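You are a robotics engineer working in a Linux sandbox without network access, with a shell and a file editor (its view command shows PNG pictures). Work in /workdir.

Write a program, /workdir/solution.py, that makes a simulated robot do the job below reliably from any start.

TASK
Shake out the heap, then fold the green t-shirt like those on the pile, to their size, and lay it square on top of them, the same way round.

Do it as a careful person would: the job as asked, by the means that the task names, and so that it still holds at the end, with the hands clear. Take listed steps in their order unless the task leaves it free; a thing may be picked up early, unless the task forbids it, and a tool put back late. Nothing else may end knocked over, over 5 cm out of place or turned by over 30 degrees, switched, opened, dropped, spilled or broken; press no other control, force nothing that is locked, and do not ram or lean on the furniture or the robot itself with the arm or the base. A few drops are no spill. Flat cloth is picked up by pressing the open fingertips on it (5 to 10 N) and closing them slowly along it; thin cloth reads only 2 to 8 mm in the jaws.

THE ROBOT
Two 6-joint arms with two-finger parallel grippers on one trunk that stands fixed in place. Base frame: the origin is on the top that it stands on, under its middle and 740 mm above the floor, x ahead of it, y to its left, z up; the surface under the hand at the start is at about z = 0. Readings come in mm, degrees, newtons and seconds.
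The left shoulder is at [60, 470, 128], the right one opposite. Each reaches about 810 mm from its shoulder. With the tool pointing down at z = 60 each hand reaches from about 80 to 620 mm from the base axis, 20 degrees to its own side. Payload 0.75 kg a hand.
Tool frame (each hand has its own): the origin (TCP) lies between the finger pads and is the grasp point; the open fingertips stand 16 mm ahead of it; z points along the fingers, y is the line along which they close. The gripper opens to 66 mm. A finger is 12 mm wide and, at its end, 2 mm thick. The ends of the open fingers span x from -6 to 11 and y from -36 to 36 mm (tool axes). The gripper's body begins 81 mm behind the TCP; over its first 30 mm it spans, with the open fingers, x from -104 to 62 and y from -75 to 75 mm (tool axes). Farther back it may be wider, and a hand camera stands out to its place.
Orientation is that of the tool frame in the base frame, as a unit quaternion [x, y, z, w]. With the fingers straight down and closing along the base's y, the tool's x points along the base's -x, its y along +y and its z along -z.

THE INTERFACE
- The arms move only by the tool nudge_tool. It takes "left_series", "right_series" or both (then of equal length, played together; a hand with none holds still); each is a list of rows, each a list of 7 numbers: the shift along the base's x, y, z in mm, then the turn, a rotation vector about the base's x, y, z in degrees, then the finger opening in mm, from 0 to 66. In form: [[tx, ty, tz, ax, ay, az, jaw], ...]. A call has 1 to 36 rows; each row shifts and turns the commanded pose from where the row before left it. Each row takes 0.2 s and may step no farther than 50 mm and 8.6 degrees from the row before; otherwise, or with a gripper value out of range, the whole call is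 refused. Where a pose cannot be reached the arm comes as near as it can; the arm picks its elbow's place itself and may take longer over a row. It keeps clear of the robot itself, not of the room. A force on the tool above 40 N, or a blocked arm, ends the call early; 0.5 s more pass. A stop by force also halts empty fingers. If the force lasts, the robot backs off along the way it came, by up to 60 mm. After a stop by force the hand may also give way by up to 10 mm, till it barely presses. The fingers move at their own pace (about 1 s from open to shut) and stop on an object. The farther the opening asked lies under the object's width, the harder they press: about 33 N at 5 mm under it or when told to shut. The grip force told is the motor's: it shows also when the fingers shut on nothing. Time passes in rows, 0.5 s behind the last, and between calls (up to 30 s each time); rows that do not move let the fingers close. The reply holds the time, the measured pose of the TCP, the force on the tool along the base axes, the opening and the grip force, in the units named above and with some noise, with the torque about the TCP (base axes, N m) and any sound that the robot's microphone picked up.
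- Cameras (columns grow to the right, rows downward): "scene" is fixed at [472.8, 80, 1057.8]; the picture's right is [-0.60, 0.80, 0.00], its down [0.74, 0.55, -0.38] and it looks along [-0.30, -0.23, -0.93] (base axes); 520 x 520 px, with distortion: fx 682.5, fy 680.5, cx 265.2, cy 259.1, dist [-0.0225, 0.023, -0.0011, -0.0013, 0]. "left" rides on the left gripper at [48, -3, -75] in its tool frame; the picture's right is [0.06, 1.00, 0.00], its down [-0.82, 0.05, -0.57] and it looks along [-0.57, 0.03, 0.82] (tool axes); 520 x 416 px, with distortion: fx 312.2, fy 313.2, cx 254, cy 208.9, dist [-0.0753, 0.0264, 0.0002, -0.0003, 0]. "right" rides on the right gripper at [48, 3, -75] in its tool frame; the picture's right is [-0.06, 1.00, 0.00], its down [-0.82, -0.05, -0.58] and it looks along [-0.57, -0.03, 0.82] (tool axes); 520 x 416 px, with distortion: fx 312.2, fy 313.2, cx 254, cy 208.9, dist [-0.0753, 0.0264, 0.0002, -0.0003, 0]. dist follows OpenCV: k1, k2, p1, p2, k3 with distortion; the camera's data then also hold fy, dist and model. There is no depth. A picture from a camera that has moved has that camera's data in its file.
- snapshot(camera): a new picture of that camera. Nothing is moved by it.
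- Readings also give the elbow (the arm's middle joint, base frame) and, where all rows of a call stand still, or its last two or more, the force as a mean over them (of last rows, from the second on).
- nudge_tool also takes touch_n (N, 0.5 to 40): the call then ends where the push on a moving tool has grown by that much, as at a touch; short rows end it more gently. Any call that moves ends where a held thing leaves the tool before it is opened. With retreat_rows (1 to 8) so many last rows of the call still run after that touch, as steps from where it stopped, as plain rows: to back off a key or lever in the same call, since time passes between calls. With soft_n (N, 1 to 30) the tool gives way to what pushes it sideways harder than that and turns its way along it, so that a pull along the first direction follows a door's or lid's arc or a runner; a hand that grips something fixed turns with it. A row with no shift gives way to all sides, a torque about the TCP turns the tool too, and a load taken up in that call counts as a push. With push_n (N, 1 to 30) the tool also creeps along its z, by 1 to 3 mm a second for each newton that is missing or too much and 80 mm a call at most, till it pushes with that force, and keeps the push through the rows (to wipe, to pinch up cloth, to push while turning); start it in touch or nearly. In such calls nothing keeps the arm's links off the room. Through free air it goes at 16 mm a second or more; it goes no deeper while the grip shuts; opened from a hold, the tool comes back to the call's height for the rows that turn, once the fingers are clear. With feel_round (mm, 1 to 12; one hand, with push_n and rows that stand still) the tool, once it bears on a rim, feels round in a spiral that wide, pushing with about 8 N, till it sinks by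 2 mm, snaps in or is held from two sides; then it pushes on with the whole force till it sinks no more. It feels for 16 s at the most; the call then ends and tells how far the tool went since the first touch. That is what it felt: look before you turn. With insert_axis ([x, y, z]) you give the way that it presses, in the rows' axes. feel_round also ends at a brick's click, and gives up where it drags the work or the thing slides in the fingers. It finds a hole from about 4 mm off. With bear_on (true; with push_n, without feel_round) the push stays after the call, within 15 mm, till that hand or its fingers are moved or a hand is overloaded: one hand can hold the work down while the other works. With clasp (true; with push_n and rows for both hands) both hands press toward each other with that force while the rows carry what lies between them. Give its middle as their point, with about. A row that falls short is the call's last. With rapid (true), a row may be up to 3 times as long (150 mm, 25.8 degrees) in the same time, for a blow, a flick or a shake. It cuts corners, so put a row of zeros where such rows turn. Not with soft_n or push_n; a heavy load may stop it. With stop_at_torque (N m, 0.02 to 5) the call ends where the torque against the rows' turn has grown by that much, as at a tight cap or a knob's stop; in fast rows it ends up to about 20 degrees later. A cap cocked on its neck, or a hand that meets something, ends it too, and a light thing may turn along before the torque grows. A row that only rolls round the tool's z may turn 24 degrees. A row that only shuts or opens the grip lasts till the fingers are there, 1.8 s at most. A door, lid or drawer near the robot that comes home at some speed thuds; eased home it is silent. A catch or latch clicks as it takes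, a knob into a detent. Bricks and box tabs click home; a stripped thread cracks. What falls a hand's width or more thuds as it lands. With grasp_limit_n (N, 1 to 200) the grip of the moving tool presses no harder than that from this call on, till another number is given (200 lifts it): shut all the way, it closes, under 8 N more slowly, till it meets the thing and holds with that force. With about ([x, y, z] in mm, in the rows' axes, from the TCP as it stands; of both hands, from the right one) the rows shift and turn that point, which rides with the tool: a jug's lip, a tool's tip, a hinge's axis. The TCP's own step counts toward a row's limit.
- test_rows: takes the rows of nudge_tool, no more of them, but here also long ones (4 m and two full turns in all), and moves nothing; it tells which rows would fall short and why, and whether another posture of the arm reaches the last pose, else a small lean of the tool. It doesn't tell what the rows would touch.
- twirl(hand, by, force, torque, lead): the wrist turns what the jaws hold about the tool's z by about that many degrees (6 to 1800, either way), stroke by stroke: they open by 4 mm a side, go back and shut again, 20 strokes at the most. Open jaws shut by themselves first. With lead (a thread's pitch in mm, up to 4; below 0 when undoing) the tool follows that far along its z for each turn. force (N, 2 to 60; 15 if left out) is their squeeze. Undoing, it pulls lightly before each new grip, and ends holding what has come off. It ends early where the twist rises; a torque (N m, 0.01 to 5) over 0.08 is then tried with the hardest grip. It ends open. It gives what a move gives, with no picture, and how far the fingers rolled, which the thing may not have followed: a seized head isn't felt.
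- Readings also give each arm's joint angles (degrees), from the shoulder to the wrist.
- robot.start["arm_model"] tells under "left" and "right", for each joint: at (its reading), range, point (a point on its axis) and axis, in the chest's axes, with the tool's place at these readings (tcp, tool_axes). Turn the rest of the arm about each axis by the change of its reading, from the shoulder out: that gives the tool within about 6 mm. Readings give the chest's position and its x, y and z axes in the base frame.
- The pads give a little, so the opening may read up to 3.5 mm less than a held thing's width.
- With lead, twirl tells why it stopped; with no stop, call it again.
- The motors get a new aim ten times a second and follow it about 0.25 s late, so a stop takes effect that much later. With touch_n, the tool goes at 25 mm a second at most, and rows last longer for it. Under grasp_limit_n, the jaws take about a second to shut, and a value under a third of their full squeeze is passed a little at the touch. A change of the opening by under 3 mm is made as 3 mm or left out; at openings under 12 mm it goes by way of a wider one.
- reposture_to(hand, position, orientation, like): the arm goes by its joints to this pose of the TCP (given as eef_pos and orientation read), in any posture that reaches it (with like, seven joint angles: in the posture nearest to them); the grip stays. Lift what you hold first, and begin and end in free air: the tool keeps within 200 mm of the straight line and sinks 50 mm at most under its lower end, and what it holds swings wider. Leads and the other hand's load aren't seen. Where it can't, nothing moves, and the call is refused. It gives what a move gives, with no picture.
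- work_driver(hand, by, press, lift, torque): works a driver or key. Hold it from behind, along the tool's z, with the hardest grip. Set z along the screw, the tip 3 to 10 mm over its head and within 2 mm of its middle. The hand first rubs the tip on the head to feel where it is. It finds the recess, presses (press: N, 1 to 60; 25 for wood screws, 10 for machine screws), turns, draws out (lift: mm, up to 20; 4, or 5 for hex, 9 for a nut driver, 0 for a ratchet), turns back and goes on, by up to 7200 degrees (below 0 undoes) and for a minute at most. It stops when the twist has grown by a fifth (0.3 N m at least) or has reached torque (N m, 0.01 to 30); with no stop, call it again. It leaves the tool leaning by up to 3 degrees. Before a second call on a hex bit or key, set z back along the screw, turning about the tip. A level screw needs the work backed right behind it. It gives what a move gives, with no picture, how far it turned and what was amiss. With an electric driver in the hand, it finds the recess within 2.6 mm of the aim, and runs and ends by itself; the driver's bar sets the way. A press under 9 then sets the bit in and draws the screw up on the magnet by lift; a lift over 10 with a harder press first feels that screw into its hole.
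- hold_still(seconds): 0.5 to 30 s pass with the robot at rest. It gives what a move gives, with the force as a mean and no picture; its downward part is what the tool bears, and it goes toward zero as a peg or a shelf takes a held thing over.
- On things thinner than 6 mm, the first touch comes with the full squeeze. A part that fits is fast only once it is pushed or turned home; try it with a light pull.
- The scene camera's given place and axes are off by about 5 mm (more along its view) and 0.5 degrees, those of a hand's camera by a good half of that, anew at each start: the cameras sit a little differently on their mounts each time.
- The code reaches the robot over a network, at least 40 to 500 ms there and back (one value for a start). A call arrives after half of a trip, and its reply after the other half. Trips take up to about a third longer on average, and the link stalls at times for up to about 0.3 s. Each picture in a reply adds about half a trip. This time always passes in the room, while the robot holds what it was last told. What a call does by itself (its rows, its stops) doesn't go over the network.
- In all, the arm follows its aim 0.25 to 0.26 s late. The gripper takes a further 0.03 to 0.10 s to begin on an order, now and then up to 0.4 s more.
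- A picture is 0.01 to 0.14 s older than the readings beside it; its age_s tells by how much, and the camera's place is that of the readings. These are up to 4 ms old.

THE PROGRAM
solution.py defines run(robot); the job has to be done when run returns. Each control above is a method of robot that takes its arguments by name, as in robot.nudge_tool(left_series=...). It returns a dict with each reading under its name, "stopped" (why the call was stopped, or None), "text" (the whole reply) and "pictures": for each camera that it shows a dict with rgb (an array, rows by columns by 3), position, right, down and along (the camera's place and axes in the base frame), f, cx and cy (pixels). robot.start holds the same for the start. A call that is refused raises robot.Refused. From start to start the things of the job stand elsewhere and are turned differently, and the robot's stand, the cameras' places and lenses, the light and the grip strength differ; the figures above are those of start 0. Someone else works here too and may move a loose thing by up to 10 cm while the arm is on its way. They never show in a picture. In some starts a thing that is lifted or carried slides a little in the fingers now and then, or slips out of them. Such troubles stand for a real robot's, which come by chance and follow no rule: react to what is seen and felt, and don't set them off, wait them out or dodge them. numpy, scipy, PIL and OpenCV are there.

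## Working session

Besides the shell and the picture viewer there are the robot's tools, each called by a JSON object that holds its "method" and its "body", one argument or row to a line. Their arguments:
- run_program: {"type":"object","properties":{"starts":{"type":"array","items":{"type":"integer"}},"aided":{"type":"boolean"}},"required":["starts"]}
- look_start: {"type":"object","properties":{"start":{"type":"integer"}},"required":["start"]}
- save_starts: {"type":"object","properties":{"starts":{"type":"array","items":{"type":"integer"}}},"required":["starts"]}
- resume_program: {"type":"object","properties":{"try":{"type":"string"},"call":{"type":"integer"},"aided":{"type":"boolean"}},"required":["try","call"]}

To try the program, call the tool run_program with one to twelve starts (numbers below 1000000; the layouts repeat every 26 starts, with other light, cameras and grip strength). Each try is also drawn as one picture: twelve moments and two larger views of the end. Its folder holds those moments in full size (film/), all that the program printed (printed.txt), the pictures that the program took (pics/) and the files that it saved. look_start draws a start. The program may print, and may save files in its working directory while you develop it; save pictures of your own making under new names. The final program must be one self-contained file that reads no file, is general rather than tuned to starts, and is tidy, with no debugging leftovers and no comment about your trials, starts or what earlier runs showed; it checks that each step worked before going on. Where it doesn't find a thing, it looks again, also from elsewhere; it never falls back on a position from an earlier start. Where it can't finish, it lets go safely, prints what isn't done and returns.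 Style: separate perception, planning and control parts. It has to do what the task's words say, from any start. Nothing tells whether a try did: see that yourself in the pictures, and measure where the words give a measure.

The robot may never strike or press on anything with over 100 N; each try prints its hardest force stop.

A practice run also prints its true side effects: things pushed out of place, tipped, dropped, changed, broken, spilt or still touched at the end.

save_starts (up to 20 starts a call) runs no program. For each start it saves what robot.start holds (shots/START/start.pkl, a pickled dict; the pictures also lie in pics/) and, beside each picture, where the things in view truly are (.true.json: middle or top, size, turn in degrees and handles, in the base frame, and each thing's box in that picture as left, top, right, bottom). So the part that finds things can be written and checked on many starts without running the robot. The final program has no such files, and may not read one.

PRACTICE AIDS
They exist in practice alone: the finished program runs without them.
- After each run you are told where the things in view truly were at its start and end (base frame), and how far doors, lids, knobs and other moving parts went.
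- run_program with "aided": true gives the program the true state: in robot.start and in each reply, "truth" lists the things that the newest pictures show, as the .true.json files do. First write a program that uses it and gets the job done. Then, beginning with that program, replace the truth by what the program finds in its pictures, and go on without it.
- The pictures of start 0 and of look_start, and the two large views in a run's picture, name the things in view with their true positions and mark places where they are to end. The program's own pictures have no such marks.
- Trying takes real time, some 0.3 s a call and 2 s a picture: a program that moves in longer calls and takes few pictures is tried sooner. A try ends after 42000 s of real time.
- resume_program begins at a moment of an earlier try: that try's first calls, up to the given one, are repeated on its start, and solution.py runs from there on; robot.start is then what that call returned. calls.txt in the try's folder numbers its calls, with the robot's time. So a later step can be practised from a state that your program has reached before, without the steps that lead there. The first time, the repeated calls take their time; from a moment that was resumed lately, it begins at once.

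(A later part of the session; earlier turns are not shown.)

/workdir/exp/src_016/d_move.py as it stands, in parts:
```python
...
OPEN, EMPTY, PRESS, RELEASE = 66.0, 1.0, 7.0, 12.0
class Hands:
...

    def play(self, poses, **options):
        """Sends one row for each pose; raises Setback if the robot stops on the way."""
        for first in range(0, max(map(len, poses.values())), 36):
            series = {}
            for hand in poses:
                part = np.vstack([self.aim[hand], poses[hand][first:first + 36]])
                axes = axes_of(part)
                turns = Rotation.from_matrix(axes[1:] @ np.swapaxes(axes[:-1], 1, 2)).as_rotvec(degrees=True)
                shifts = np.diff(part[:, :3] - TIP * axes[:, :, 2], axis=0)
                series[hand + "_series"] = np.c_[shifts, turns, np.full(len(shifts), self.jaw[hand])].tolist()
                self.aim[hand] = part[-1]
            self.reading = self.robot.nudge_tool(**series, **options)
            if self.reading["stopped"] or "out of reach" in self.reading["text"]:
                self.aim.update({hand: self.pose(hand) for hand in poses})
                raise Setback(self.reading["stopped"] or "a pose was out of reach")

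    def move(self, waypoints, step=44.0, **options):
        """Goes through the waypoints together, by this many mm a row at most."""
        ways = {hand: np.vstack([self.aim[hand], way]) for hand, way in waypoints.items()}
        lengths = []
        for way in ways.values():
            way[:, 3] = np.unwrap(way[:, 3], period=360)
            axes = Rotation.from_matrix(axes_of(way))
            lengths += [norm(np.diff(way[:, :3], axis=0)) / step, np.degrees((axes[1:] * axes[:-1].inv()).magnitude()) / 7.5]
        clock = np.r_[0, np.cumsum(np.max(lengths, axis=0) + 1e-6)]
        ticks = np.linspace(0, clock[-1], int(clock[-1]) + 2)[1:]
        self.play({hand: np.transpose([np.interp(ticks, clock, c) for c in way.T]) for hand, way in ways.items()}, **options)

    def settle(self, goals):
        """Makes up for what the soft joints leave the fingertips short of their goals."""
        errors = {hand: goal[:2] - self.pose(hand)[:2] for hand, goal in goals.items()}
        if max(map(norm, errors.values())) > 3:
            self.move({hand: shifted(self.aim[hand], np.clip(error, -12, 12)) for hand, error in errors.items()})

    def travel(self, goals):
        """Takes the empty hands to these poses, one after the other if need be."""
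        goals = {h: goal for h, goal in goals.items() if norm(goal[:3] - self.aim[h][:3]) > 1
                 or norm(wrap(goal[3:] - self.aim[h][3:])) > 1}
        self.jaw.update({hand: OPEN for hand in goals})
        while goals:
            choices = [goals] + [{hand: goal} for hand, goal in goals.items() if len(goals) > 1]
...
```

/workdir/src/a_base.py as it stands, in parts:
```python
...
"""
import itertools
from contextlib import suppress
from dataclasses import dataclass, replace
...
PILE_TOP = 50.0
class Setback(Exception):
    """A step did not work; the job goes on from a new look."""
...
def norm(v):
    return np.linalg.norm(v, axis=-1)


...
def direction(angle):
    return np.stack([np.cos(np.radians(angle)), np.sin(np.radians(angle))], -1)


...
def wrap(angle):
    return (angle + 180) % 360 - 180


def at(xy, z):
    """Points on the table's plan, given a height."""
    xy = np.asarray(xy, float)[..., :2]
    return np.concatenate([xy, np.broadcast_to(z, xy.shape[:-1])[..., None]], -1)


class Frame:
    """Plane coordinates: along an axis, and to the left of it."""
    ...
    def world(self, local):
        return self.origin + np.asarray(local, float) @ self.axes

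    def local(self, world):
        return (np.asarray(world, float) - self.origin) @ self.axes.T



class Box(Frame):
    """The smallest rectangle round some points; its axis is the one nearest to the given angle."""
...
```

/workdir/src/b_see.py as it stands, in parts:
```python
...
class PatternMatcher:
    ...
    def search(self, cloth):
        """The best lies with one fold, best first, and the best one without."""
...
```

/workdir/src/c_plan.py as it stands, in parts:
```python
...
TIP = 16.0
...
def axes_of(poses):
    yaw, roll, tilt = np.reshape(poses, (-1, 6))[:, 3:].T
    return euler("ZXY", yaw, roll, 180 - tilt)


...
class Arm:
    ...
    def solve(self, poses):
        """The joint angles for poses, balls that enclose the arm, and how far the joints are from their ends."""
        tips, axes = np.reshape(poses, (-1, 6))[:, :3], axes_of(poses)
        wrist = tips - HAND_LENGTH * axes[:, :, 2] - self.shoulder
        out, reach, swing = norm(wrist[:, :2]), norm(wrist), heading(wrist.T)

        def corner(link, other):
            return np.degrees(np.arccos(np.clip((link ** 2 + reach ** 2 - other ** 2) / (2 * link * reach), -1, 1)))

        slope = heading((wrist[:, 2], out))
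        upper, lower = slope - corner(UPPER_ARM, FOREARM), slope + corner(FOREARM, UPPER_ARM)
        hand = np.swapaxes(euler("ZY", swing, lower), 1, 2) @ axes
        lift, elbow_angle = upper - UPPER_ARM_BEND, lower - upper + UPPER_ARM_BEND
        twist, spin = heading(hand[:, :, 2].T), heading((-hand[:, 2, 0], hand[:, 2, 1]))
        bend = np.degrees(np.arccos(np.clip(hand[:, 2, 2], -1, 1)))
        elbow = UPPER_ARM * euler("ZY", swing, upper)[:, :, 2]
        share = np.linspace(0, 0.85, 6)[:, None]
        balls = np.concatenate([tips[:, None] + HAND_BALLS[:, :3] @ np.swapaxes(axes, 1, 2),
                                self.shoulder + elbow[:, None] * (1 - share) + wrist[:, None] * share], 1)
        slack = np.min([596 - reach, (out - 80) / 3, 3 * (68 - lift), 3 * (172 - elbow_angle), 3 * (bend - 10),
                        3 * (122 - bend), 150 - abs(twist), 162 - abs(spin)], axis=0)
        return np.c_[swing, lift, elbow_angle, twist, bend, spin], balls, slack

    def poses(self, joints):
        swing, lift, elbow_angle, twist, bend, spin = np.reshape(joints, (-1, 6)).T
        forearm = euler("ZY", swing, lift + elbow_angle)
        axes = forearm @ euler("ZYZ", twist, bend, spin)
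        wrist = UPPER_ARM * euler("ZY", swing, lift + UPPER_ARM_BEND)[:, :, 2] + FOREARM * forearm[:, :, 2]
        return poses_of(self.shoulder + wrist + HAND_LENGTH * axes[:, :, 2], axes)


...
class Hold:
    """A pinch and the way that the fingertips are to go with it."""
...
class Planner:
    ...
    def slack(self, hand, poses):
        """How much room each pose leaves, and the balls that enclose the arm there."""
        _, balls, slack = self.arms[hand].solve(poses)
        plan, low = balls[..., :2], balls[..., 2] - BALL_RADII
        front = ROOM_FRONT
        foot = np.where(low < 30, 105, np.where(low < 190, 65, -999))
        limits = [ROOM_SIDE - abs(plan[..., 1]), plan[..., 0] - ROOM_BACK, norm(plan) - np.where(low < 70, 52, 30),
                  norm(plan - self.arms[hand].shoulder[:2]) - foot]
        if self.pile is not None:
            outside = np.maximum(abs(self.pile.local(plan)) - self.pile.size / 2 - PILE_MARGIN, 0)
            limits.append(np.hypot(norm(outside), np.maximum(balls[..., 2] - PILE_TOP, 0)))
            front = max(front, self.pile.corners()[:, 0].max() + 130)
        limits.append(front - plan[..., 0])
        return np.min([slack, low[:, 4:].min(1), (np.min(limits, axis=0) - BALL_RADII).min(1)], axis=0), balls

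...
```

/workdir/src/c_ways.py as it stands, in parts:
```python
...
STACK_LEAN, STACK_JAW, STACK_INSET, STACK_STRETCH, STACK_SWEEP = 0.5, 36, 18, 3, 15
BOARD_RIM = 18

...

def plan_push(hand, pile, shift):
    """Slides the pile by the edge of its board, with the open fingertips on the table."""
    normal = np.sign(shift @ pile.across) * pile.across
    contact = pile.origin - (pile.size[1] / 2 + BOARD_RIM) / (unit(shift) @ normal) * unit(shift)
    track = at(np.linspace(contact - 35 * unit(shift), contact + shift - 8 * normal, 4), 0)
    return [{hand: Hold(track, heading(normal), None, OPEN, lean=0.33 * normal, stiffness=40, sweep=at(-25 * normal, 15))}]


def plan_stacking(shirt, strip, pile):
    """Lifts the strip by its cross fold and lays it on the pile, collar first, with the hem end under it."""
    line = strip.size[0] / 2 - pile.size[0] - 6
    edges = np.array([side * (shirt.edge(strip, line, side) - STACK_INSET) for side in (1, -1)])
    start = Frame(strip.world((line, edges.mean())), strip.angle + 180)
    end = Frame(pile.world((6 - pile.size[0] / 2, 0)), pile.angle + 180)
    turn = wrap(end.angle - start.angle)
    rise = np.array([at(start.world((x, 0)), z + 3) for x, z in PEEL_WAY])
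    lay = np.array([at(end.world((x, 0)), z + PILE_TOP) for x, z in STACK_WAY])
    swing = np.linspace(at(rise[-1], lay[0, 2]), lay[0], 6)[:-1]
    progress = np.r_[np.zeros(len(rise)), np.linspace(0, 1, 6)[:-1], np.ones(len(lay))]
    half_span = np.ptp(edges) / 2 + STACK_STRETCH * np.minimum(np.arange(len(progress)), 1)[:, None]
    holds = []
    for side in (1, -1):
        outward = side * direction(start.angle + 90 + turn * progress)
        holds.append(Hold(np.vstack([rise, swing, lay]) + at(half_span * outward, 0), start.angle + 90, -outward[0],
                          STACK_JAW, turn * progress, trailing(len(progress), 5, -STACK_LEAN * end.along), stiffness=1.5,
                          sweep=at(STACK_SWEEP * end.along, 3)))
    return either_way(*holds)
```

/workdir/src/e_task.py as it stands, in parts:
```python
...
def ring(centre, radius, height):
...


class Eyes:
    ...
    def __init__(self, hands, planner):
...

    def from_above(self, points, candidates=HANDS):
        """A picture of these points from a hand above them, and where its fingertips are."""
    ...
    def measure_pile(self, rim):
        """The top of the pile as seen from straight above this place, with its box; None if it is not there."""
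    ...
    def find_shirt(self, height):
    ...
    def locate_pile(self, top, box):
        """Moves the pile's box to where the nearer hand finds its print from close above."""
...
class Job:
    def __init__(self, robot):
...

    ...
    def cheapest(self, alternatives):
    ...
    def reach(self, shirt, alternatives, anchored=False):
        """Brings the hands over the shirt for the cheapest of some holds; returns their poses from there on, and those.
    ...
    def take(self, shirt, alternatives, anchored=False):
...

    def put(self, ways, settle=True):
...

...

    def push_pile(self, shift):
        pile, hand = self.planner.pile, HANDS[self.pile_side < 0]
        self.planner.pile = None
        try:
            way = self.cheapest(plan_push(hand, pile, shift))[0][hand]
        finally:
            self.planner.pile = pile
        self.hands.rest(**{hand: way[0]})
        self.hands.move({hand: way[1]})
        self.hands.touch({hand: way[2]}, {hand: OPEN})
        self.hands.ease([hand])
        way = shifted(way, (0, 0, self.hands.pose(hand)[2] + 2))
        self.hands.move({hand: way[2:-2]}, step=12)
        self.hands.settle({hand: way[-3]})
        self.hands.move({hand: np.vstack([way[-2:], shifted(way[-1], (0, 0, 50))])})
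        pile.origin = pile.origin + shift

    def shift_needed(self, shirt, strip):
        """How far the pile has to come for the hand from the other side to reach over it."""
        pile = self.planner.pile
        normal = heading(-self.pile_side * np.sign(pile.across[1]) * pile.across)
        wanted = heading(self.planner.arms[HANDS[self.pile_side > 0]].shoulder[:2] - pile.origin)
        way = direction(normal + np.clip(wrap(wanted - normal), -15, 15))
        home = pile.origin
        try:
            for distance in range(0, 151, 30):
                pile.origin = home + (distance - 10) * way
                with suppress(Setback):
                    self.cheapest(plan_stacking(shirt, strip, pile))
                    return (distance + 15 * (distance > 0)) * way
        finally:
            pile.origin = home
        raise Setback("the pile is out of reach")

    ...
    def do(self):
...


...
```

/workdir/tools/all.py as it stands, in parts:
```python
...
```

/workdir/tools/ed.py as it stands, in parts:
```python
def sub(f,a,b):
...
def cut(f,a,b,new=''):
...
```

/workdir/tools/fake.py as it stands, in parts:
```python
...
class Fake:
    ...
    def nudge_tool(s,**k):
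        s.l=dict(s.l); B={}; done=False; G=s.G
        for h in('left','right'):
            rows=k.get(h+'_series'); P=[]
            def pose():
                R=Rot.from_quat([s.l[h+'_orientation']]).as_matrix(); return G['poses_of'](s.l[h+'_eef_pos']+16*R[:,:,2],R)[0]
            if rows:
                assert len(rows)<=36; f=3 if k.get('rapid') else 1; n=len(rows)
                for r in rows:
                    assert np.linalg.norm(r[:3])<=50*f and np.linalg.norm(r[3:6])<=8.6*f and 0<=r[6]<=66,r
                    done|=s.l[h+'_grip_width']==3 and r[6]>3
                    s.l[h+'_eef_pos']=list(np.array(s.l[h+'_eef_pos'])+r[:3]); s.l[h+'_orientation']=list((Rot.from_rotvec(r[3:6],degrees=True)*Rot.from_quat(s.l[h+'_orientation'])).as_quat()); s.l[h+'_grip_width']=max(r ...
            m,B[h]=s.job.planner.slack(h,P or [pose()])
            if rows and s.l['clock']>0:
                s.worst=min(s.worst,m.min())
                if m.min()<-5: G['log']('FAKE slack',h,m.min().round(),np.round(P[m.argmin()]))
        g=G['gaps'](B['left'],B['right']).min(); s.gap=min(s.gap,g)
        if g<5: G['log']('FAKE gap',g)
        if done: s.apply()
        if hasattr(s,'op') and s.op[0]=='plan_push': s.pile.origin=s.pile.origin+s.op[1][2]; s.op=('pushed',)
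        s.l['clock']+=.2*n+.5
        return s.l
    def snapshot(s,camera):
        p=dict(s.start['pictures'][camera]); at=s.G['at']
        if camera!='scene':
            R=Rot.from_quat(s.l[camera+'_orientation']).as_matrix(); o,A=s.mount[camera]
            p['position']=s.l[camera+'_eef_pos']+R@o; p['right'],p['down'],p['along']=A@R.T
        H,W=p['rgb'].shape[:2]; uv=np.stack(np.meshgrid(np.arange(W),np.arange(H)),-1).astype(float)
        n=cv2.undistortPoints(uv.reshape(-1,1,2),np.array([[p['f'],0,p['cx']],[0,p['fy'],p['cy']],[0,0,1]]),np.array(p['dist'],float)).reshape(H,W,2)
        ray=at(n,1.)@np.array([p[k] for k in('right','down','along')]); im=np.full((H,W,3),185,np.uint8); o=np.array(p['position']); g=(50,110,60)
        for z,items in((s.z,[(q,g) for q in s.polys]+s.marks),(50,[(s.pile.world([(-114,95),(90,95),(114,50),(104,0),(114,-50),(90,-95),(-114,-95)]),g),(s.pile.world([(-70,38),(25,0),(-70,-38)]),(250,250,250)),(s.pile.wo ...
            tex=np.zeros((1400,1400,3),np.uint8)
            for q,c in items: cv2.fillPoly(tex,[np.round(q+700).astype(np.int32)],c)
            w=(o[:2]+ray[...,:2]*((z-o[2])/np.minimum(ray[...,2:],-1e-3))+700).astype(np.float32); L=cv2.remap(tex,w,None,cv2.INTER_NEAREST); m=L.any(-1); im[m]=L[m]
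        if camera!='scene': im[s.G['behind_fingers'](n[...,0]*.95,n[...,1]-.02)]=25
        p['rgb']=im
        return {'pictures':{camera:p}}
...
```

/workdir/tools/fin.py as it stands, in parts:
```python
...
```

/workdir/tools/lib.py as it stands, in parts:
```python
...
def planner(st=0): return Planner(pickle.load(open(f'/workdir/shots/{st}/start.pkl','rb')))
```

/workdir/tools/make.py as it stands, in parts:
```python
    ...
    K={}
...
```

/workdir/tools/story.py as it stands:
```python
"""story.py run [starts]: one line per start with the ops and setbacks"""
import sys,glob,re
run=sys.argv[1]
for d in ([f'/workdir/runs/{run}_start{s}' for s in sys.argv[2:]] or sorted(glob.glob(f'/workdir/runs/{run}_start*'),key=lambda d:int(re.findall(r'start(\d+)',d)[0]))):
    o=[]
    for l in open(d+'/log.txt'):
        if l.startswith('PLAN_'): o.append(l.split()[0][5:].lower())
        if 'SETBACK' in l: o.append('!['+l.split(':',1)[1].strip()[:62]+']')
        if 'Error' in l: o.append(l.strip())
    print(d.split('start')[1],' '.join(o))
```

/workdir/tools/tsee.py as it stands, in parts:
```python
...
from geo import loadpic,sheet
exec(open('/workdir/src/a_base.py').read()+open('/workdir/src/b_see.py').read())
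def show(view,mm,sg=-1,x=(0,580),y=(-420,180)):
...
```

```bash
cd /workdir/tools; grep -n -i "reach" ../runs/016_start24/calls.txt | head -3 | cut -c1-400; tail -8 ../runs/016_start24/calls.txt | cut -c1-200; python3 - <<'E'
from ed import *
sub('c_plan.py','3 * (bend - 10)','3 * (bend - 17)')
sub('c_plan.py','norm(plan) - np.where(low < 70, 52, 30)','norm(plan) - np.where(low < 70, 56, 42)')
cut('c_ways.py','def plan_push(','def plan_stacking(','''def slid(pile, distance, turn):
    """The pile's box after it has gone this far to its left, along an arc that turns it."""
    moved = copy.copy(pile)
    Frame.__init__(moved, pile.origin + distance * direction(pile.angle + 90 + turn / 2), pile.angle + turn)
    return moved


def plan_push(hand, pile, distance, turn):
    """Slides the pile by the edge of its board, with the open fingertips on the table."""
    way = np.sign(distance)
    contact = np.array([np.clip(np.radians(turn) / distance * BOARD_GYRATION ** 2, -60, 60),
                        -way * (pile.size[1] / 2 + BOARD_RIM + 6)])
    shares = np.array([0, 0, 0.33, 0.67, 1])
    boards = [slid(pile, share * distance, share * turn) for share in shares]
    track = at([board.world(contact) for board in boards], 0)
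    track[0, :2] -= 30 * way * pile.across
    return [{hand: Hold(track, pile.angle + 90, None, OPEN, turn * shares, 0.33 * way * pile.across, stiffness=40,
                        sweep=at(-25 * way * boards[-1].across, 15))}]


''')
sub('c_ways.py','BOARD_RIM = 18','BOARD_RIM, BOARD_GYRATION = 18, 92')
sub('a_base.py','import itertools\n','import copy\nimport itertools\nimport re\n')
sub('e_task.py','def push_pile(self, shift):','def push_pile(self, distance, turn):')
sub('e_task.py','plan_push(hand, pile, shift)','plan_push(hand, pile, distance, turn)')
sub('e_task.py','        pile.origin = pile.origin + shift\n','        self.planner.pile = slid(pile, distance, turn)\n')
cut('e_task.py','    def shift_needed(','    def do(','''    def push_needed(self, shirt, strip):
        """How the pile has to slide and turn for the hand from the other side to reach over it."""
        home = self.planner.pile
        way = -self.pile_side * np.sign(home.across[1])
        most = np.clip(way * wrap(home.angle - 180 * (home.along[0] < 0)) + 14, 0, 28)
        try:
            for distance in range(0, 151, 15):
                turn = -way * min(0.3 * distance, most)
                self.planner.pile = slid(home, way * (distance - (18 if distance else 5)), turn)
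                with suppress(Setback):
                    self.cheapest(plan_stacking(shirt, strip, self.planner.pile))
                    return way * distance, turn
        finally:
            self.planner.pile = home
        raise Setback("the pile is out of reach")

    def stack(self, angle):
        shirt = self.eyes.find_shirt(10)
        strip = Box(shirt.outline, angle)
        home = self.planner.pile
        distance, turn = self.push_needed(shirt, strip)
        if distance:
            self.push_pile(distance, turn)
            self.planner.pile = self.eyes.locate_pile(*self.eyes.measure_pile(ring(self.planner.pile.origin, 120, PILE_TOP)))
        pile = self.planner.pile
        self.put(self.take(shirt, plan_stacking(shirt, strip, pile), anchored=True))
        self.eyes.from_above(ring(pile.origin, 120, PILE_TOP + 30))
        if distance:
            self.push_pile(pile.local(home.origin)[1], wrap(home.angle - pile.angle))

''')
cut('d_move.py','    def play(self','    def settle(','''    def play(self, poses, **options):
        """Sends one row for each pose; returns the poses that are left if one of them was out of reach."""
        for first in range(0, max(map(len, poses.values())), 36):
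            series = {}
            for hand in poses:
                part = np.vstack([self.aim[hand], poses[hand][first:first + 36]])
                axes = axes_of(part)
                turns = Rotation.from_matrix(axes[1:] @ np.swapaxes(axes[:-1], 1, 2)).as_rotvec(degrees=True)
                shifts = np.diff(part[:, :3] - TIP * axes[:, :, 2], axis=0)
                series[hand + "_series"] = np.c_[shifts, turns, np.full(len(shifts), self.jaw[hand])].tolist()
                self.aim[hand] = part[-1]
            self.reading = self.robot.nudge_tool(**series, **options)
            short = re.search(r"out of reach\\D*(\\d+)", self.reading["text"])
            if self.reading["stopped"] or short:
                self.aim.update({hand: self.pose(hand) for hand in poses})
            if self.reading["stopped"]:
                raise Setback(self.reading["stopped"])
            if short:
                return {hand: way[first + int(short[1]):] for hand, way in poses.items()}
        return {}

    def move(self, waypoints, step=44.0, **options):
        """Goes through the waypoints together, by this many mm a row at most."""
        for _ in range(8):
            ways = {hand: np.vstack([self.aim[hand], way]) for hand, way in waypoints.items()}
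            lengths = []
            for way in ways.values():
                way[:, 3] = np.unwrap(way[:, 3], period=360)
                axes = Rotation.from_matrix(axes_of(way))
                turns = np.degrees((axes[1:] * axes[:-1].inv()).magnitude())
                lengths += [norm(np.diff(way[:, :3], axis=0)) / step, turns / 7.5]
            clock = np.r_[0, np.cumsum(np.max(lengths, axis=0) + 1e-6)]
            ticks = np.linspace(0, clock[-1], int(clock[-1]) + 2)[1:]
            waypoints = self.play({hand: np.transpose([np.interp(ticks, clock, column) for column in way.T])
                                   for hand, way in ways.items()}, **options)
            if not any(map(len, waypoints.values())):
                return
        raise Setback("a pose was out of reach")

''')
s=open('fake.py').read()
s=s.replace("s.pile.origin=s.pile.origin+s.op[1][2]","s.pile=G['slid'](s.pile,*s.op[1][2:])").replace("s.pile.world([(-114,95),(90,95),(114,50),(104,0),(114,-50),(90,-95),(-114,-95)])","s.pile.world([(-108,88),(86,88),(108,50),(98,0),(108,-50),(86,-88),(-108,-88)])")
open('fake.py','w').write(s)
E
export OMP_NUM_THREADS=1; python3 make.py; (python3 fake.py 14 11 22 0 20 15 > /tmp/a.txt 2>&1 & python3 fake.py 5 24 12 3 13 8 > /tmp/b.txt 2>&1; wait; cat /tmp/a.txt /tmp/b.txt) | cut -c1-150; cd /tmp/fk;  grep PLAN_PUSH {14,11,22,0,20,5,24,12,3,13}/log.txt
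```

```text
95 177.9 s nudge_tool
96 178.7 s nudge_tool
97 179.9 s nudge_tool
98 181.2 s nudge_tool
99 182.4 s nudge_tool
100 183.6 s nudge_tool
101 191.1 s nudge_tool
102 191.2 s snapshot
[]
14 t 136 cpu 17 slack -12 gap 25 pushed ['FAKE slack left -12.0 [335. 453.  12. -70.  -0. -11.]', 'FAKE slack left -6.0 [387. 406.  35. -89.  -0. -11.
11 t 137 cpu 17 slack -12 gap 30 pushed ['FAKE slack left -12.0 [ 360.  476.   11. -105.    0.  -22.]', 'FAKE slack left -8.0 [ 350.  444.   35. -105.
22 t 139 cpu 17 slack -13 gap 26 pushed ['FAKE slack left -12.0 [458. 400.  12. -97.  12.  11.]', 'FAKE slack left -11.0 [ 470.  391.   35. -104.   12
0 t 136 cpu 19 slack -17 gap 24 pushed ['FAKE slack left -12.0 [408. 397.  12. -83.  -0.  11.]', 'FAKE slack left -6.0 [430. 381.  35. -94.  -0.  11.]
20 t 133 cpu 17 slack -13 gap 24 pushed ['FAKE slack left -12.0 [357. 462.  12. -75.   0. -11.]', 'FAKE slack left -6.0 [404. 411.  35. -94.   0. -11.
15 t 109 cpu 18 slack 6 gap 29 plan_stacking []
5 t 102 cpu 15 slack -18 gap 22 plan_stacking ['FAKE slack right -18.0 [ 186.  201.  312. -101.   -6.  -60.]']
24 t 104 cpu 18 slack -15 gap 24 plan_stacking ['FAKE slack right -15.0 [ 216.  144.  312. -102.    5.  -55.]']
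12 t 107 cpu 15 slack 4 gap 25 plan_stacking []
3 t 130 cpu 19 slack -12 gap 23 pushed ['FAKE slack left -12.0 [378. 416.  12. -85.  -0.   0.]', 'FAKE slack left -6.0 [399. 400.  35. -95.  -0.   0.]
13 t 144 cpu 19 slack -12 gap 24 pushed ['FAKE slack left -12.0 [323. 437.  12. -75.  -0.   0.]', 'FAKE slack left -6.0 [360. 406.  35. -90.  -0.   0.
8 no truth 'folded green t-shirttop'
14/log.txt:PLAN_PUSH ([331, 338], -156.8, [224, 183]) 75 -22
14/log.txt:PLAN_PUSH ([346, 266], -180.0, [222, 182]) -73 23
11/log.txt:PLAN_PUSH ([330, 367], 165.0, [224, 183]) 60 0
11/log.txt:PLAN_PUSH ([314, 308], 164.8, [224, 183]) -61 0
22/log.txt:PLAN_PUSH ([409, 308], 177.1, [222, 183]) 45 -11
22/log.txt:PLAN_PUSH ([402, 263], 166.0, [225, 182]) -45 11
0/log.txt:PLAN_PUSH ([377, 288], -170.1, [224, 183]) 45 -14
0/log.txt:PLAN_PUSH ([379, 242], 176.6, [223, 183]) -45 13
20/log.txt:PLAN_PUSH ([342, 349], -162.0, [223, 182]) 75 -22
20/log.txt:PLAN_PUSH ([353, 273], 175.4, [223, 183]) -74 23
3/log.txt:PLAN_PUSH ([342, 309], -172.0, [224, 182]) 45 -14
3/log.txt:PLAN_PUSH ([343, 262], 174.5, [224, 183]) -46 14
13/log.txt:PLAN_PUSH ([308, 324], -162.0, [224, 182]) 60 -18
13/log.txt:PLAN_PUSH ([316, 265], -180.0, [222, 182]) -59 18
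```

```bash
cd /workdir/tools; python3 make.py 2='pass' 5='LINE_SHAKES=0' 12='LINE_LENGTH=408;TUCK_STRETCH=10' 17='LINE_JAW=36;LINE_INSET=20' 23='LINE_LEAN=.3;LINE_SWEEP=10' 24='LINE_LEAN=.75' 9='LINE_LENGTH=390;STACK_JAW=46' 4='LINE_JAW=24;LINE_INSET=13;STACK_JAW=28;STACK_INSET=14' 14='pass' 22='STACK_STRETCH=7' 7='pass' 15='LINE_SHAKES=0'
```

```text
[2, 5, 12, 17, 23, 24, 9, 4, 14, 22, 7, 15]
```

{"method": "run_program", "body": {
  "starts": [2,5,12,17,23,24,9,4,14,22,7,15],
  "aided": true
}}

```text
start 2: the program ran to its end; ended at 160 s after 71 calls; force stops 0; side effects: none; picture: runs/017_start2/film.png
truly, at the start (base frame, mm): green t-shirt middle [137.0, -160.0, 32.0], its own corners (two of the hem, then the upper outer ends) [[216.0, -147.0, 1.0], [145.0, -163.0, 1.0], [79.0, -67.0, 1.0], [200.0, -231.0, 1.0]], the middle of its top edge [52.0, -146.0, 5.0], 21% lying open; folded green t-shirt middle [293.0, 265.0, 39.0], turned 84.0 degrees; folded green t-shirt middle [283.0, 266.0, 18.0], turned 82.0 degrees; pile board middle [287.0, 261.0, 4.0], turned 83.0 degrees
truly, at the end (base frame, mm): green t-shirt middle [322.0, 254.0, 65.0], its own corners (two of the hem, then the upper outer ends) [[264.0, 181.0, 54.0], [251.0, 350.0, 52.0], [317.0, 274.0, 71.0], [268.0, 241.0, 65.0]], the middle of its top edge [188.0, 272.0, 60.0], 32% lying open; folded green t-shirt middle [293.0, 264.0, 39.0], turned 84.0 degrees; folded green t-shirt middle [283.0, 266.0, 18.0], turned 82.0 degrees; pile board middle [287.0, 261.0, 4.0], turned 83.0 degrees

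start 5: the program ran to its end; ended at 159 s after 73 calls; force stops 0; side effects: none; picture: runs/017_start5/film.png
truly, at the start (base frame, mm): green t-shirt middle [268.0, -141.0, 32.0], its own corners (two of the hem, then the upper outer ends) [[340.0, -175.0, 1.0], [272.0, -148.0, 1.0], [271.0, -31.0, 1.0], [279.0, -235.0, 1.0]], the middle of its top edge [205.0, -82.0, 5.0], 20% lying open; folded green t-shirt middle [319.0, 275.0, 39.0], turned 80.0 degrees; folded green t-shirt middle [309.0, 278.0, 18.0], turned 77.0 degrees; pile board middle [313.0, 271.0, 4.0], turned 78.0 degrees
truly, at the end (base frame, mm): green t-shirt middle [337.0, 252.0, 66.0], its own corners (two of the hem, then the upper outer ends) [[264.0, 220.0, 55.0], [281.0, 270.0, 52.0], [279.0, 270.0, 67.0], [289.0, 264.0, 77.0]], the middle of its top edge [186.0, 261.0, 57.0], 29% lying open; folded green t-shirt middle [319.0, 275.0, 39.0], turned 80.0 degrees; folded green t-shirt middle [309.0, 278.0, 18.0], turned 77.0 degrees; pile board middle [313.0, 271.0, 4.0], turned 78.0 degrees

start 12: the program ran to its end; ended at 120 s after 56 calls; force stops 0; side effects: none; picture: runs/017_start12/film.png
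truly, at the start (base frame, mm): green t-shirt middle [187.0, -74.0, 32.0], its own corners (two of the hem, then the upper outer ends) [[266.0, -73.0, 1.0], [193.0, -78.0, 1.0], [142.0, 27.0, 1.0], [238.0, -153.0, 1.0]], the middle of its top edge [104.0, -48.0, 5.0], 21% lying open; folded green t-shirt middle [347.0, 259.0, 39.0], turned 83.0 degrees; folded green t-shirt middle [337.0, 263.0, 18.0], turned 80.0 degrees; pile board middle [341.0, 255.0, 4.0], turned 82.0 degrees
truly, at the end (base frame, mm): green t-shirt middle [272.0, -55.0, 8.0], its own corners (two of the hem, then the upper outer ends) [[149.0, -272.0, 5.0], [347.0, -280.0, 2.0], [263.0, 16.0, 8.0], [105.0, 67.0, 1.0]], the middle of its top edge [291.0, 130.0, 2.0], 69% lying open; folded green t-shirt middle [347.0, 259.0, 39.0], turned 83.0 degrees; folded green t-shirt middle [337.0, 263.0, 18.0], turned 80.0 degrees; pile board middle [341.0, 255.0, 4.0], turned 82.0 degrees
Not done: stopped in row 3 (right hand): the held thing left the tool; the commanded pose is now the measured one

start 17: the program ran to its end; ended at 158 s after 73 calls; force stops 0; side effects: none; picture: runs/017_start17/film.png
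truly, at the start (base frame, mm): green t-shirt middle [220.0, -133.0, 32.0], its own corners (two of the hem, then the upper outer ends) [[295.0, -107.0, 1.0], [228.0, -134.0, 1.0], [146.0, -51.0, 1.0], [294.0, -192.0, 1.0]], the middle of its top edge [134.0, -134.0, 5.0], 20% lying open; folded green t-shirt middle [302.0, 280.0, 39.0], turned 87.0 degrees; folded green t-shirt middle [292.0, 281.0, 18.0], turned 85.0 degrees; pile board middle [296.0, 275.0, 4.0], turned 86.0 degrees
truly, at the end (base frame, mm): green t-shirt middle [275.0, 268.0, 54.0], its own corners (two of the hem, then the upper outer ends) [[241.0, 178.0, 16.0], [228.0, 380.0, 40.0], [194.0, 340.0, 52.0], [224.0, 180.0, 16.0]], the middle of its top edge [156.0, 269.0, 31.0], 39% lying open; folded green t-shirt middle [302.0, 280.0, 39.0], turned 87.0 degrees; pile board middle [296.0, 275.0, 4.0], turned 86.0 degrees

start 23: the program ran to its end; ended at 165 s after 80 calls; force stops 0; side effects: none; picture: runs/017_start23/film.png
truly, at the start (base frame, mm): green t-shirt middle [210.0, -136.0, 32.0], its own corners (two of the hem, then the upper outer ends) [[289.0, -142.0, 1.0], [216.0, -141.0, 1.0], [174.0, -32.0, 1.0], [254.0, -220.0, 1.0]], the middle of its top edge [129.0, -103.0, 5.0], 21% lying open; folded green t-shirt middle [278.0, 294.0, 39.0], turned 81.0 degrees; folded green t-shirt middle [268.0, 296.0, 18.0], turned 78.0 degrees; pile board middle [272.0, 291.0, 4.0], turned 80.0 degrees
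truly, at the end (base frame, mm): green t-shirt middle [293.0, 304.0, 61.0], its own corners (two of the hem, then the upper outer ends) [[211.0, 204.0, 38.0], [281.0, 401.0, 22.0], [212.0, 402.0, 55.0], [232.0, 261.0, 57.0]], the middle of its top edge [166.0, 333.0, 53.0], 36% lying open; folded green t-shirt middle [278.0, 294.0, 39.0], turned 81.0 degrees; folded green t-shirt middle [268.0, 296.0, 18.0], turned 78.0 degrees; pile board middle [272.0, 291.0, 4.0], turned 80.0 degrees

start 24: the program ran to its end; ended at 164 s after 74 calls; force stops 0; side effects: none; picture: runs/017_start24/film.png
truly, at the start (base frame, mm): green t-shirt middle [128.0, -160.0, 32.0], its own corners (two of the hem, then the upper outer ends) [[206.0, -174.0, 1.0], [133.0, -165.0, 1.0], [102.0, -53.0, 1.0], [164.0, -247.0, 1.0]], the middle of its top edge [51.0, -119.0, 5.0], 21% lying open; folded green t-shirt middle [363.0, 242.0, 39.0], turned 82.0 degrees; folded green t-shirt middle [353.0, 241.0, 18.0], turned 80.0 degrees; pile board middle [357.0, 238.0, 4.0], turned 81.0 degrees
truly, at the end (base frame, mm): green t-shirt middle [393.0, 249.0, 52.0], its own corners (two of the hem, then the upper outer ends) [[310.0, 143.0, 45.0], [326.0, 292.0, 59.0], [400.0, 363.0, 25.0], [309.0, 129.0, 7.0]], the middle of its top edge [293.0, 318.0, 51.0], 37% lying open; folded green t-shirt middle [363.0, 241.0, 39.0], turned 82.0 degrees; folded green t-shirt middle [353.0, 241.0, 18.0], turned 80.0 degrees; pile board middle [357.0, 238.0, 4.0], turned 81.0 degrees

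start 9: the program ran to its end; ended at 178 s after 78 calls; force stops 0; side effects: none; picture: runs/017_start9/film.png
truly, at the start (base frame, mm): green t-shirt middle [86.0, -184.0, 32.0], its own corners (two of the hem, then the upper outer ends) [[165.0, -178.0, 1.0], [92.0, -187.0, 1.0], [34.0, -86.0, 1.0], [142.0, -260.0, 1.0]], the middle of its top edge [1.0, -163.0, 5.0], 20% lying open; folded green t-shirt middle [329.0, 292.0, 39.0], turned 85.0 degrees; folded green t-shirt middle [318.0, 290.0, 18.0], turned 82.0 degrees; pile board middle [323.0, 288.0, 4.0], turned 83.0 degrees
truly, at the end (base frame, mm): green t-shirt middle [330.0, 304.0, 63.0], its own corners (two of the hem, then the upper outer ends) [[249.0, 222.0, 56.0], [243.0, 401.0, 44.0], [304.0, 289.0, 62.0], [264.0, 271.0, 55.0]], the middle of its top edge [226.0, 344.0, 53.0], 32% lying open; folded green t-shirt middle [329.0, 292.0, 39.0], turned 85.0 degrees; folded green t-shirt middle [319.0, 290.0, 18.0], turned 82.0 degrees; pile board middle [323.0, 288.0, 4.0], turned 83.0 degrees

start 4: the program ran to its end; ended at 128 s after 59 calls; force stops 0; side effects: none; picture: runs/017_start4/film.png
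truly, at the start (base frame, mm): green t-shirt middle [176.0, -69.0, 32.0], its own corners (two of the hem, then the upper outer ends) [[249.0, -99.0, 1.0], [181.0, -75.0, 1.0], [175.0, 42.0, 1.0], [192.0, -162.0, 1.0]], the middle of its top edge [111.0, -11.0, 5.0], 20% lying open; folded green t-shirt middle [312.0, 275.0, 39.0], turned 109.0 degrees; folded green t-shirt middle [303.0, 267.0, 18.0], turned 106.0 degrees; pile board middle [308.0, 269.0, 4.0], turned 107.0 degrees
truly, at the end (base frame, mm): green t-shirt middle [301.0, -48.0, 12.0], its own corners (two of the hem, then the upper outer ends) [[251.0, -259.0, 2.0], [319.0, -269.0, 2.0], [280.0, 18.0, 7.0], [274.0, 39.0, 15.0]], the middle of its top edge [295.0, 141.0, 2.0], 48% lying open; folded green t-shirt middle [312.0, 275.0, 39.0], turned 109.0 degrees; folded green t-shirt middle [303.0, 267.0, 18.0], turned 106.0 degrees; pile board middle [308.0, 269.0, 4.0], turned 107.0 degrees
Not done: the cloth slipped out of the fingers

start 14: the program ran to its end; ended at 134 s after 65 calls; force stops 1, the hardest at 44 N; side effects: none; picture: runs/017_start14/film.png
truly, at the start (base frame, mm): green t-shirt middle [297.0, -177.0, 32.0], its own corners (two of the hem, then the upper outer ends) [[371.0, -205.0, 1.0], [302.0, -183.0, 1.0], [292.0, -67.0, 1.0], [316.0, -270.0, 1.0]], the middle of its top edge [230.0, -122.0, 5.0], 21% lying open; folded green t-shirt middle [329.0, 338.0, 39.0], turned 113.0 degrees; folded green t-shirt middle [322.0, 331.0, 18.0], turned 111.0 degrees; pile board middle [326.0, 332.0, 4.0], turned 112.0 degrees
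truly, at the end (base frame, mm): green t-shirt middle [285.0, -71.0, 12.0], its own corners (two of the hem, then the upper outer ends) [[252.0, -298.0, 2.0], [326.0, -290.0, 2.0], [278.0, 1.0, 11.0], [257.0, 12.0, 1.0]], the middle of its top edge [291.0, 121.0, 2.0], 54% lying open; folded green t-shirt middle [331.0, 332.0, 39.0], turned 111.0 degrees; folded green t-shirt middle [323.0, 324.0, 18.0], turned 109.0 degrees; pile board middle [328.0, 326.0, 4.0], turned 110.0 degrees
Not done: stopped in row 7 (left hand): the force on the tool passed its limit at 44 N (the readings are from after the stop); the commanded pose is now the measured one

start 22: the program ran to its end; ended at 161 s after 70 calls; force stops 1, the hardest at 46 N; side effects: none; picture: runs/017_start22/film.png
truly, at the start (base frame, mm): green t-shirt middle [232.0, -160.0, 32.0], its own corners (two of the hem, then the upper outer ends) [[311.0, -158.0, 1.0], [238.0, -164.0, 1.0], [185.0, -60.0, 1.0], [284.0, -239.0, 1.0]], the middle of its top edge [148.0, -135.0, 5.0], 20% lying open; folded green t-shirt middle [408.0, 308.0, 39.0], turned 87.0 degrees; folded green t-shirt middle [398.0, 305.0, 18.0], turned 84.0 degrees; pile board middle [402.0, 304.0, 4.0], turned 85.0 degrees
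truly, at the end (base frame, mm): green t-shirt middle [291.0, -87.0, 10.0], its own corners (two of the hem, then the upper outer ends) [[291.0, -305.0, 2.0], [369.0, -283.0, 1.0], [278.0, 2.0, 10.0], [284.0, 29.0, 1.0]], the middle of its top edge [285.0, 105.0, 12.0], 52% lying open; folded green t-shirt middle [408.0, 308.0, 39.0], turned 87.0 degrees; folded green t-shirt middle [398.0, 305.0, 18.0], turned 84.0 degrees; pile board middle [402.0, 304.0, 4.0], turned 85.0 degrees
Not done: stopped in row 8 (left hand): the force on the tool passed its limit at 46 N (the readings are from after the stop); the commanded pose is now the measured one

start 7: the program ran to its end; ended at 169 s after 76 calls; force stops 0; side effects: none; picture: runs/017_start7/film.png
truly, at the start (base frame, mm): green t-shirt middle [193.0, 193.0, 32.0], its own corners (two of the hem, then the upper outer ends) [[126.0, 152.0, 1.0], [186.0, 193.0, 1.0], [284.0, 130.0, 1.0], [109.0, 235.0, 1.0]], the middle of its top edge [278.0, 213.0, 5.0], 20% lying open; folded green t-shirt middle [202.0, -261.0, 39.0], turned -96.0 degrees; folded green t-shirt middle [212.0, -261.0, 18.0], turned -98.0 degrees; pile board middle [208.0, -257.0, 4.0], turned -97.0 degrees; advent wreath leaflet middle [470.0, -788.0, 93.0], turned -83.0 degrees
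truly, at the end (base frame, mm): green t-shirt middle [226.0, -264.0, 66.0], its own corners (two of the hem, then the upper outer ends) [[299.0, -173.0, 39.0], [237.0, -360.0, 36.0], [241.0, -291.0, 67.0], [300.0, -193.0, 51.0]], the middle of its top edge [351.0, -273.0, 29.0], 34% lying open; folded green t-shirt middle [202.0, -261.0, 39.0], turned -96.0 degrees; folded green t-shirt middle [212.0, -261.0, 18.0], turned -98.0 degrees; pile board middle [208.0, -257.0, 4.0], turned -97.0 degrees; advent wreath leaflet middle [470.0, -788.0, 93.0], turned -83.0 degrees

start 15: the program ran to its end; ended at 190 s after 92 calls; force stops 0; side effects: none; picture: runs/017_start15/film.png
truly, at the start (base frame, mm): green t-shirt middle [270.0, 158.0, 32.0], its own corners (two of the hem, then the upper outer ends) [[203.0, 116.0, 1.0], [263.0, 158.0, 1.0], [362.0, 96.0, 1.0], [185.0, 198.0, 1.0]], the middle of its top edge [354.0, 180.0, 5.0], 21% lying open; folded green t-shirt middle [167.0, -267.0, 39.0], turned -94.0 degrees; folded green t-shirt middle [177.0, -269.0, 18.0], turned -97.0 degrees; pile board middle [173.0, -263.0, 4.0], turned -95.0 degrees; advent wreath leaflet middle [448.0, -786.0, 93.0], turned -84.0 degrees
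truly, at the end (base frame, mm): green t-shirt middle [165.0, -263.0, 61.0], its own corners (two of the hem, then the upper outer ends) [[242.0, -162.0, 11.0], [234.0, -344.0, 60.0], [216.0, -299.0, 67.0], [247.0, -162.0, 28.0]], the middle of its top edge [255.0, -275.0, 65.0], 33% lying open; folded green t-shirt middle [166.0, -266.0, 39.0], turned -93.0 degrees; folded green t-shirt middle [176.0, -268.0, 18.0], turned -96.0 degrees; pile board middle [173.0, -263.0, 4.0], turned -95.0 degrees; advent wreath leaflet middle [448.0, -786.0, 93.0], turned -84.0 degrees
```

```bash
cd /workdir/tools && python3 story.py 017 && python3 all.py 6 1.9 017 3:6 2 5 12 17 23 24 9 4 14 22 7 15 && python3 fin.py 4 0.8 017 2 5 17 23 24 9 7 15
```

```text
2 hang hang tuck stacking stacking
4 hang hang tuck ![the cloth slipped out of the fingers]
5 hang hang tuck stacking stacking
7 hang hang tuck stacking stacking
9 hang hang tuck stacking stacking
12 hang hang tuck ![stopped in row 3 (right hand): the held thing left the tool; t]
14 hang hang tuck stacking stacking stacking stacking stacking stacking push ![stopped in row 7 (left hand): the force on the tool passed its]
15 hang hang hang tuck stacking stacking
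17 hang hang tuck stacking stacking
22 hang hang tuck stacking stacking stacking stacking push ![stopped in row 8 (left hand): the force on the tool passed its]
23 hang hang tuck stacking stacking
24 hang hang tuck stacking stacking
```

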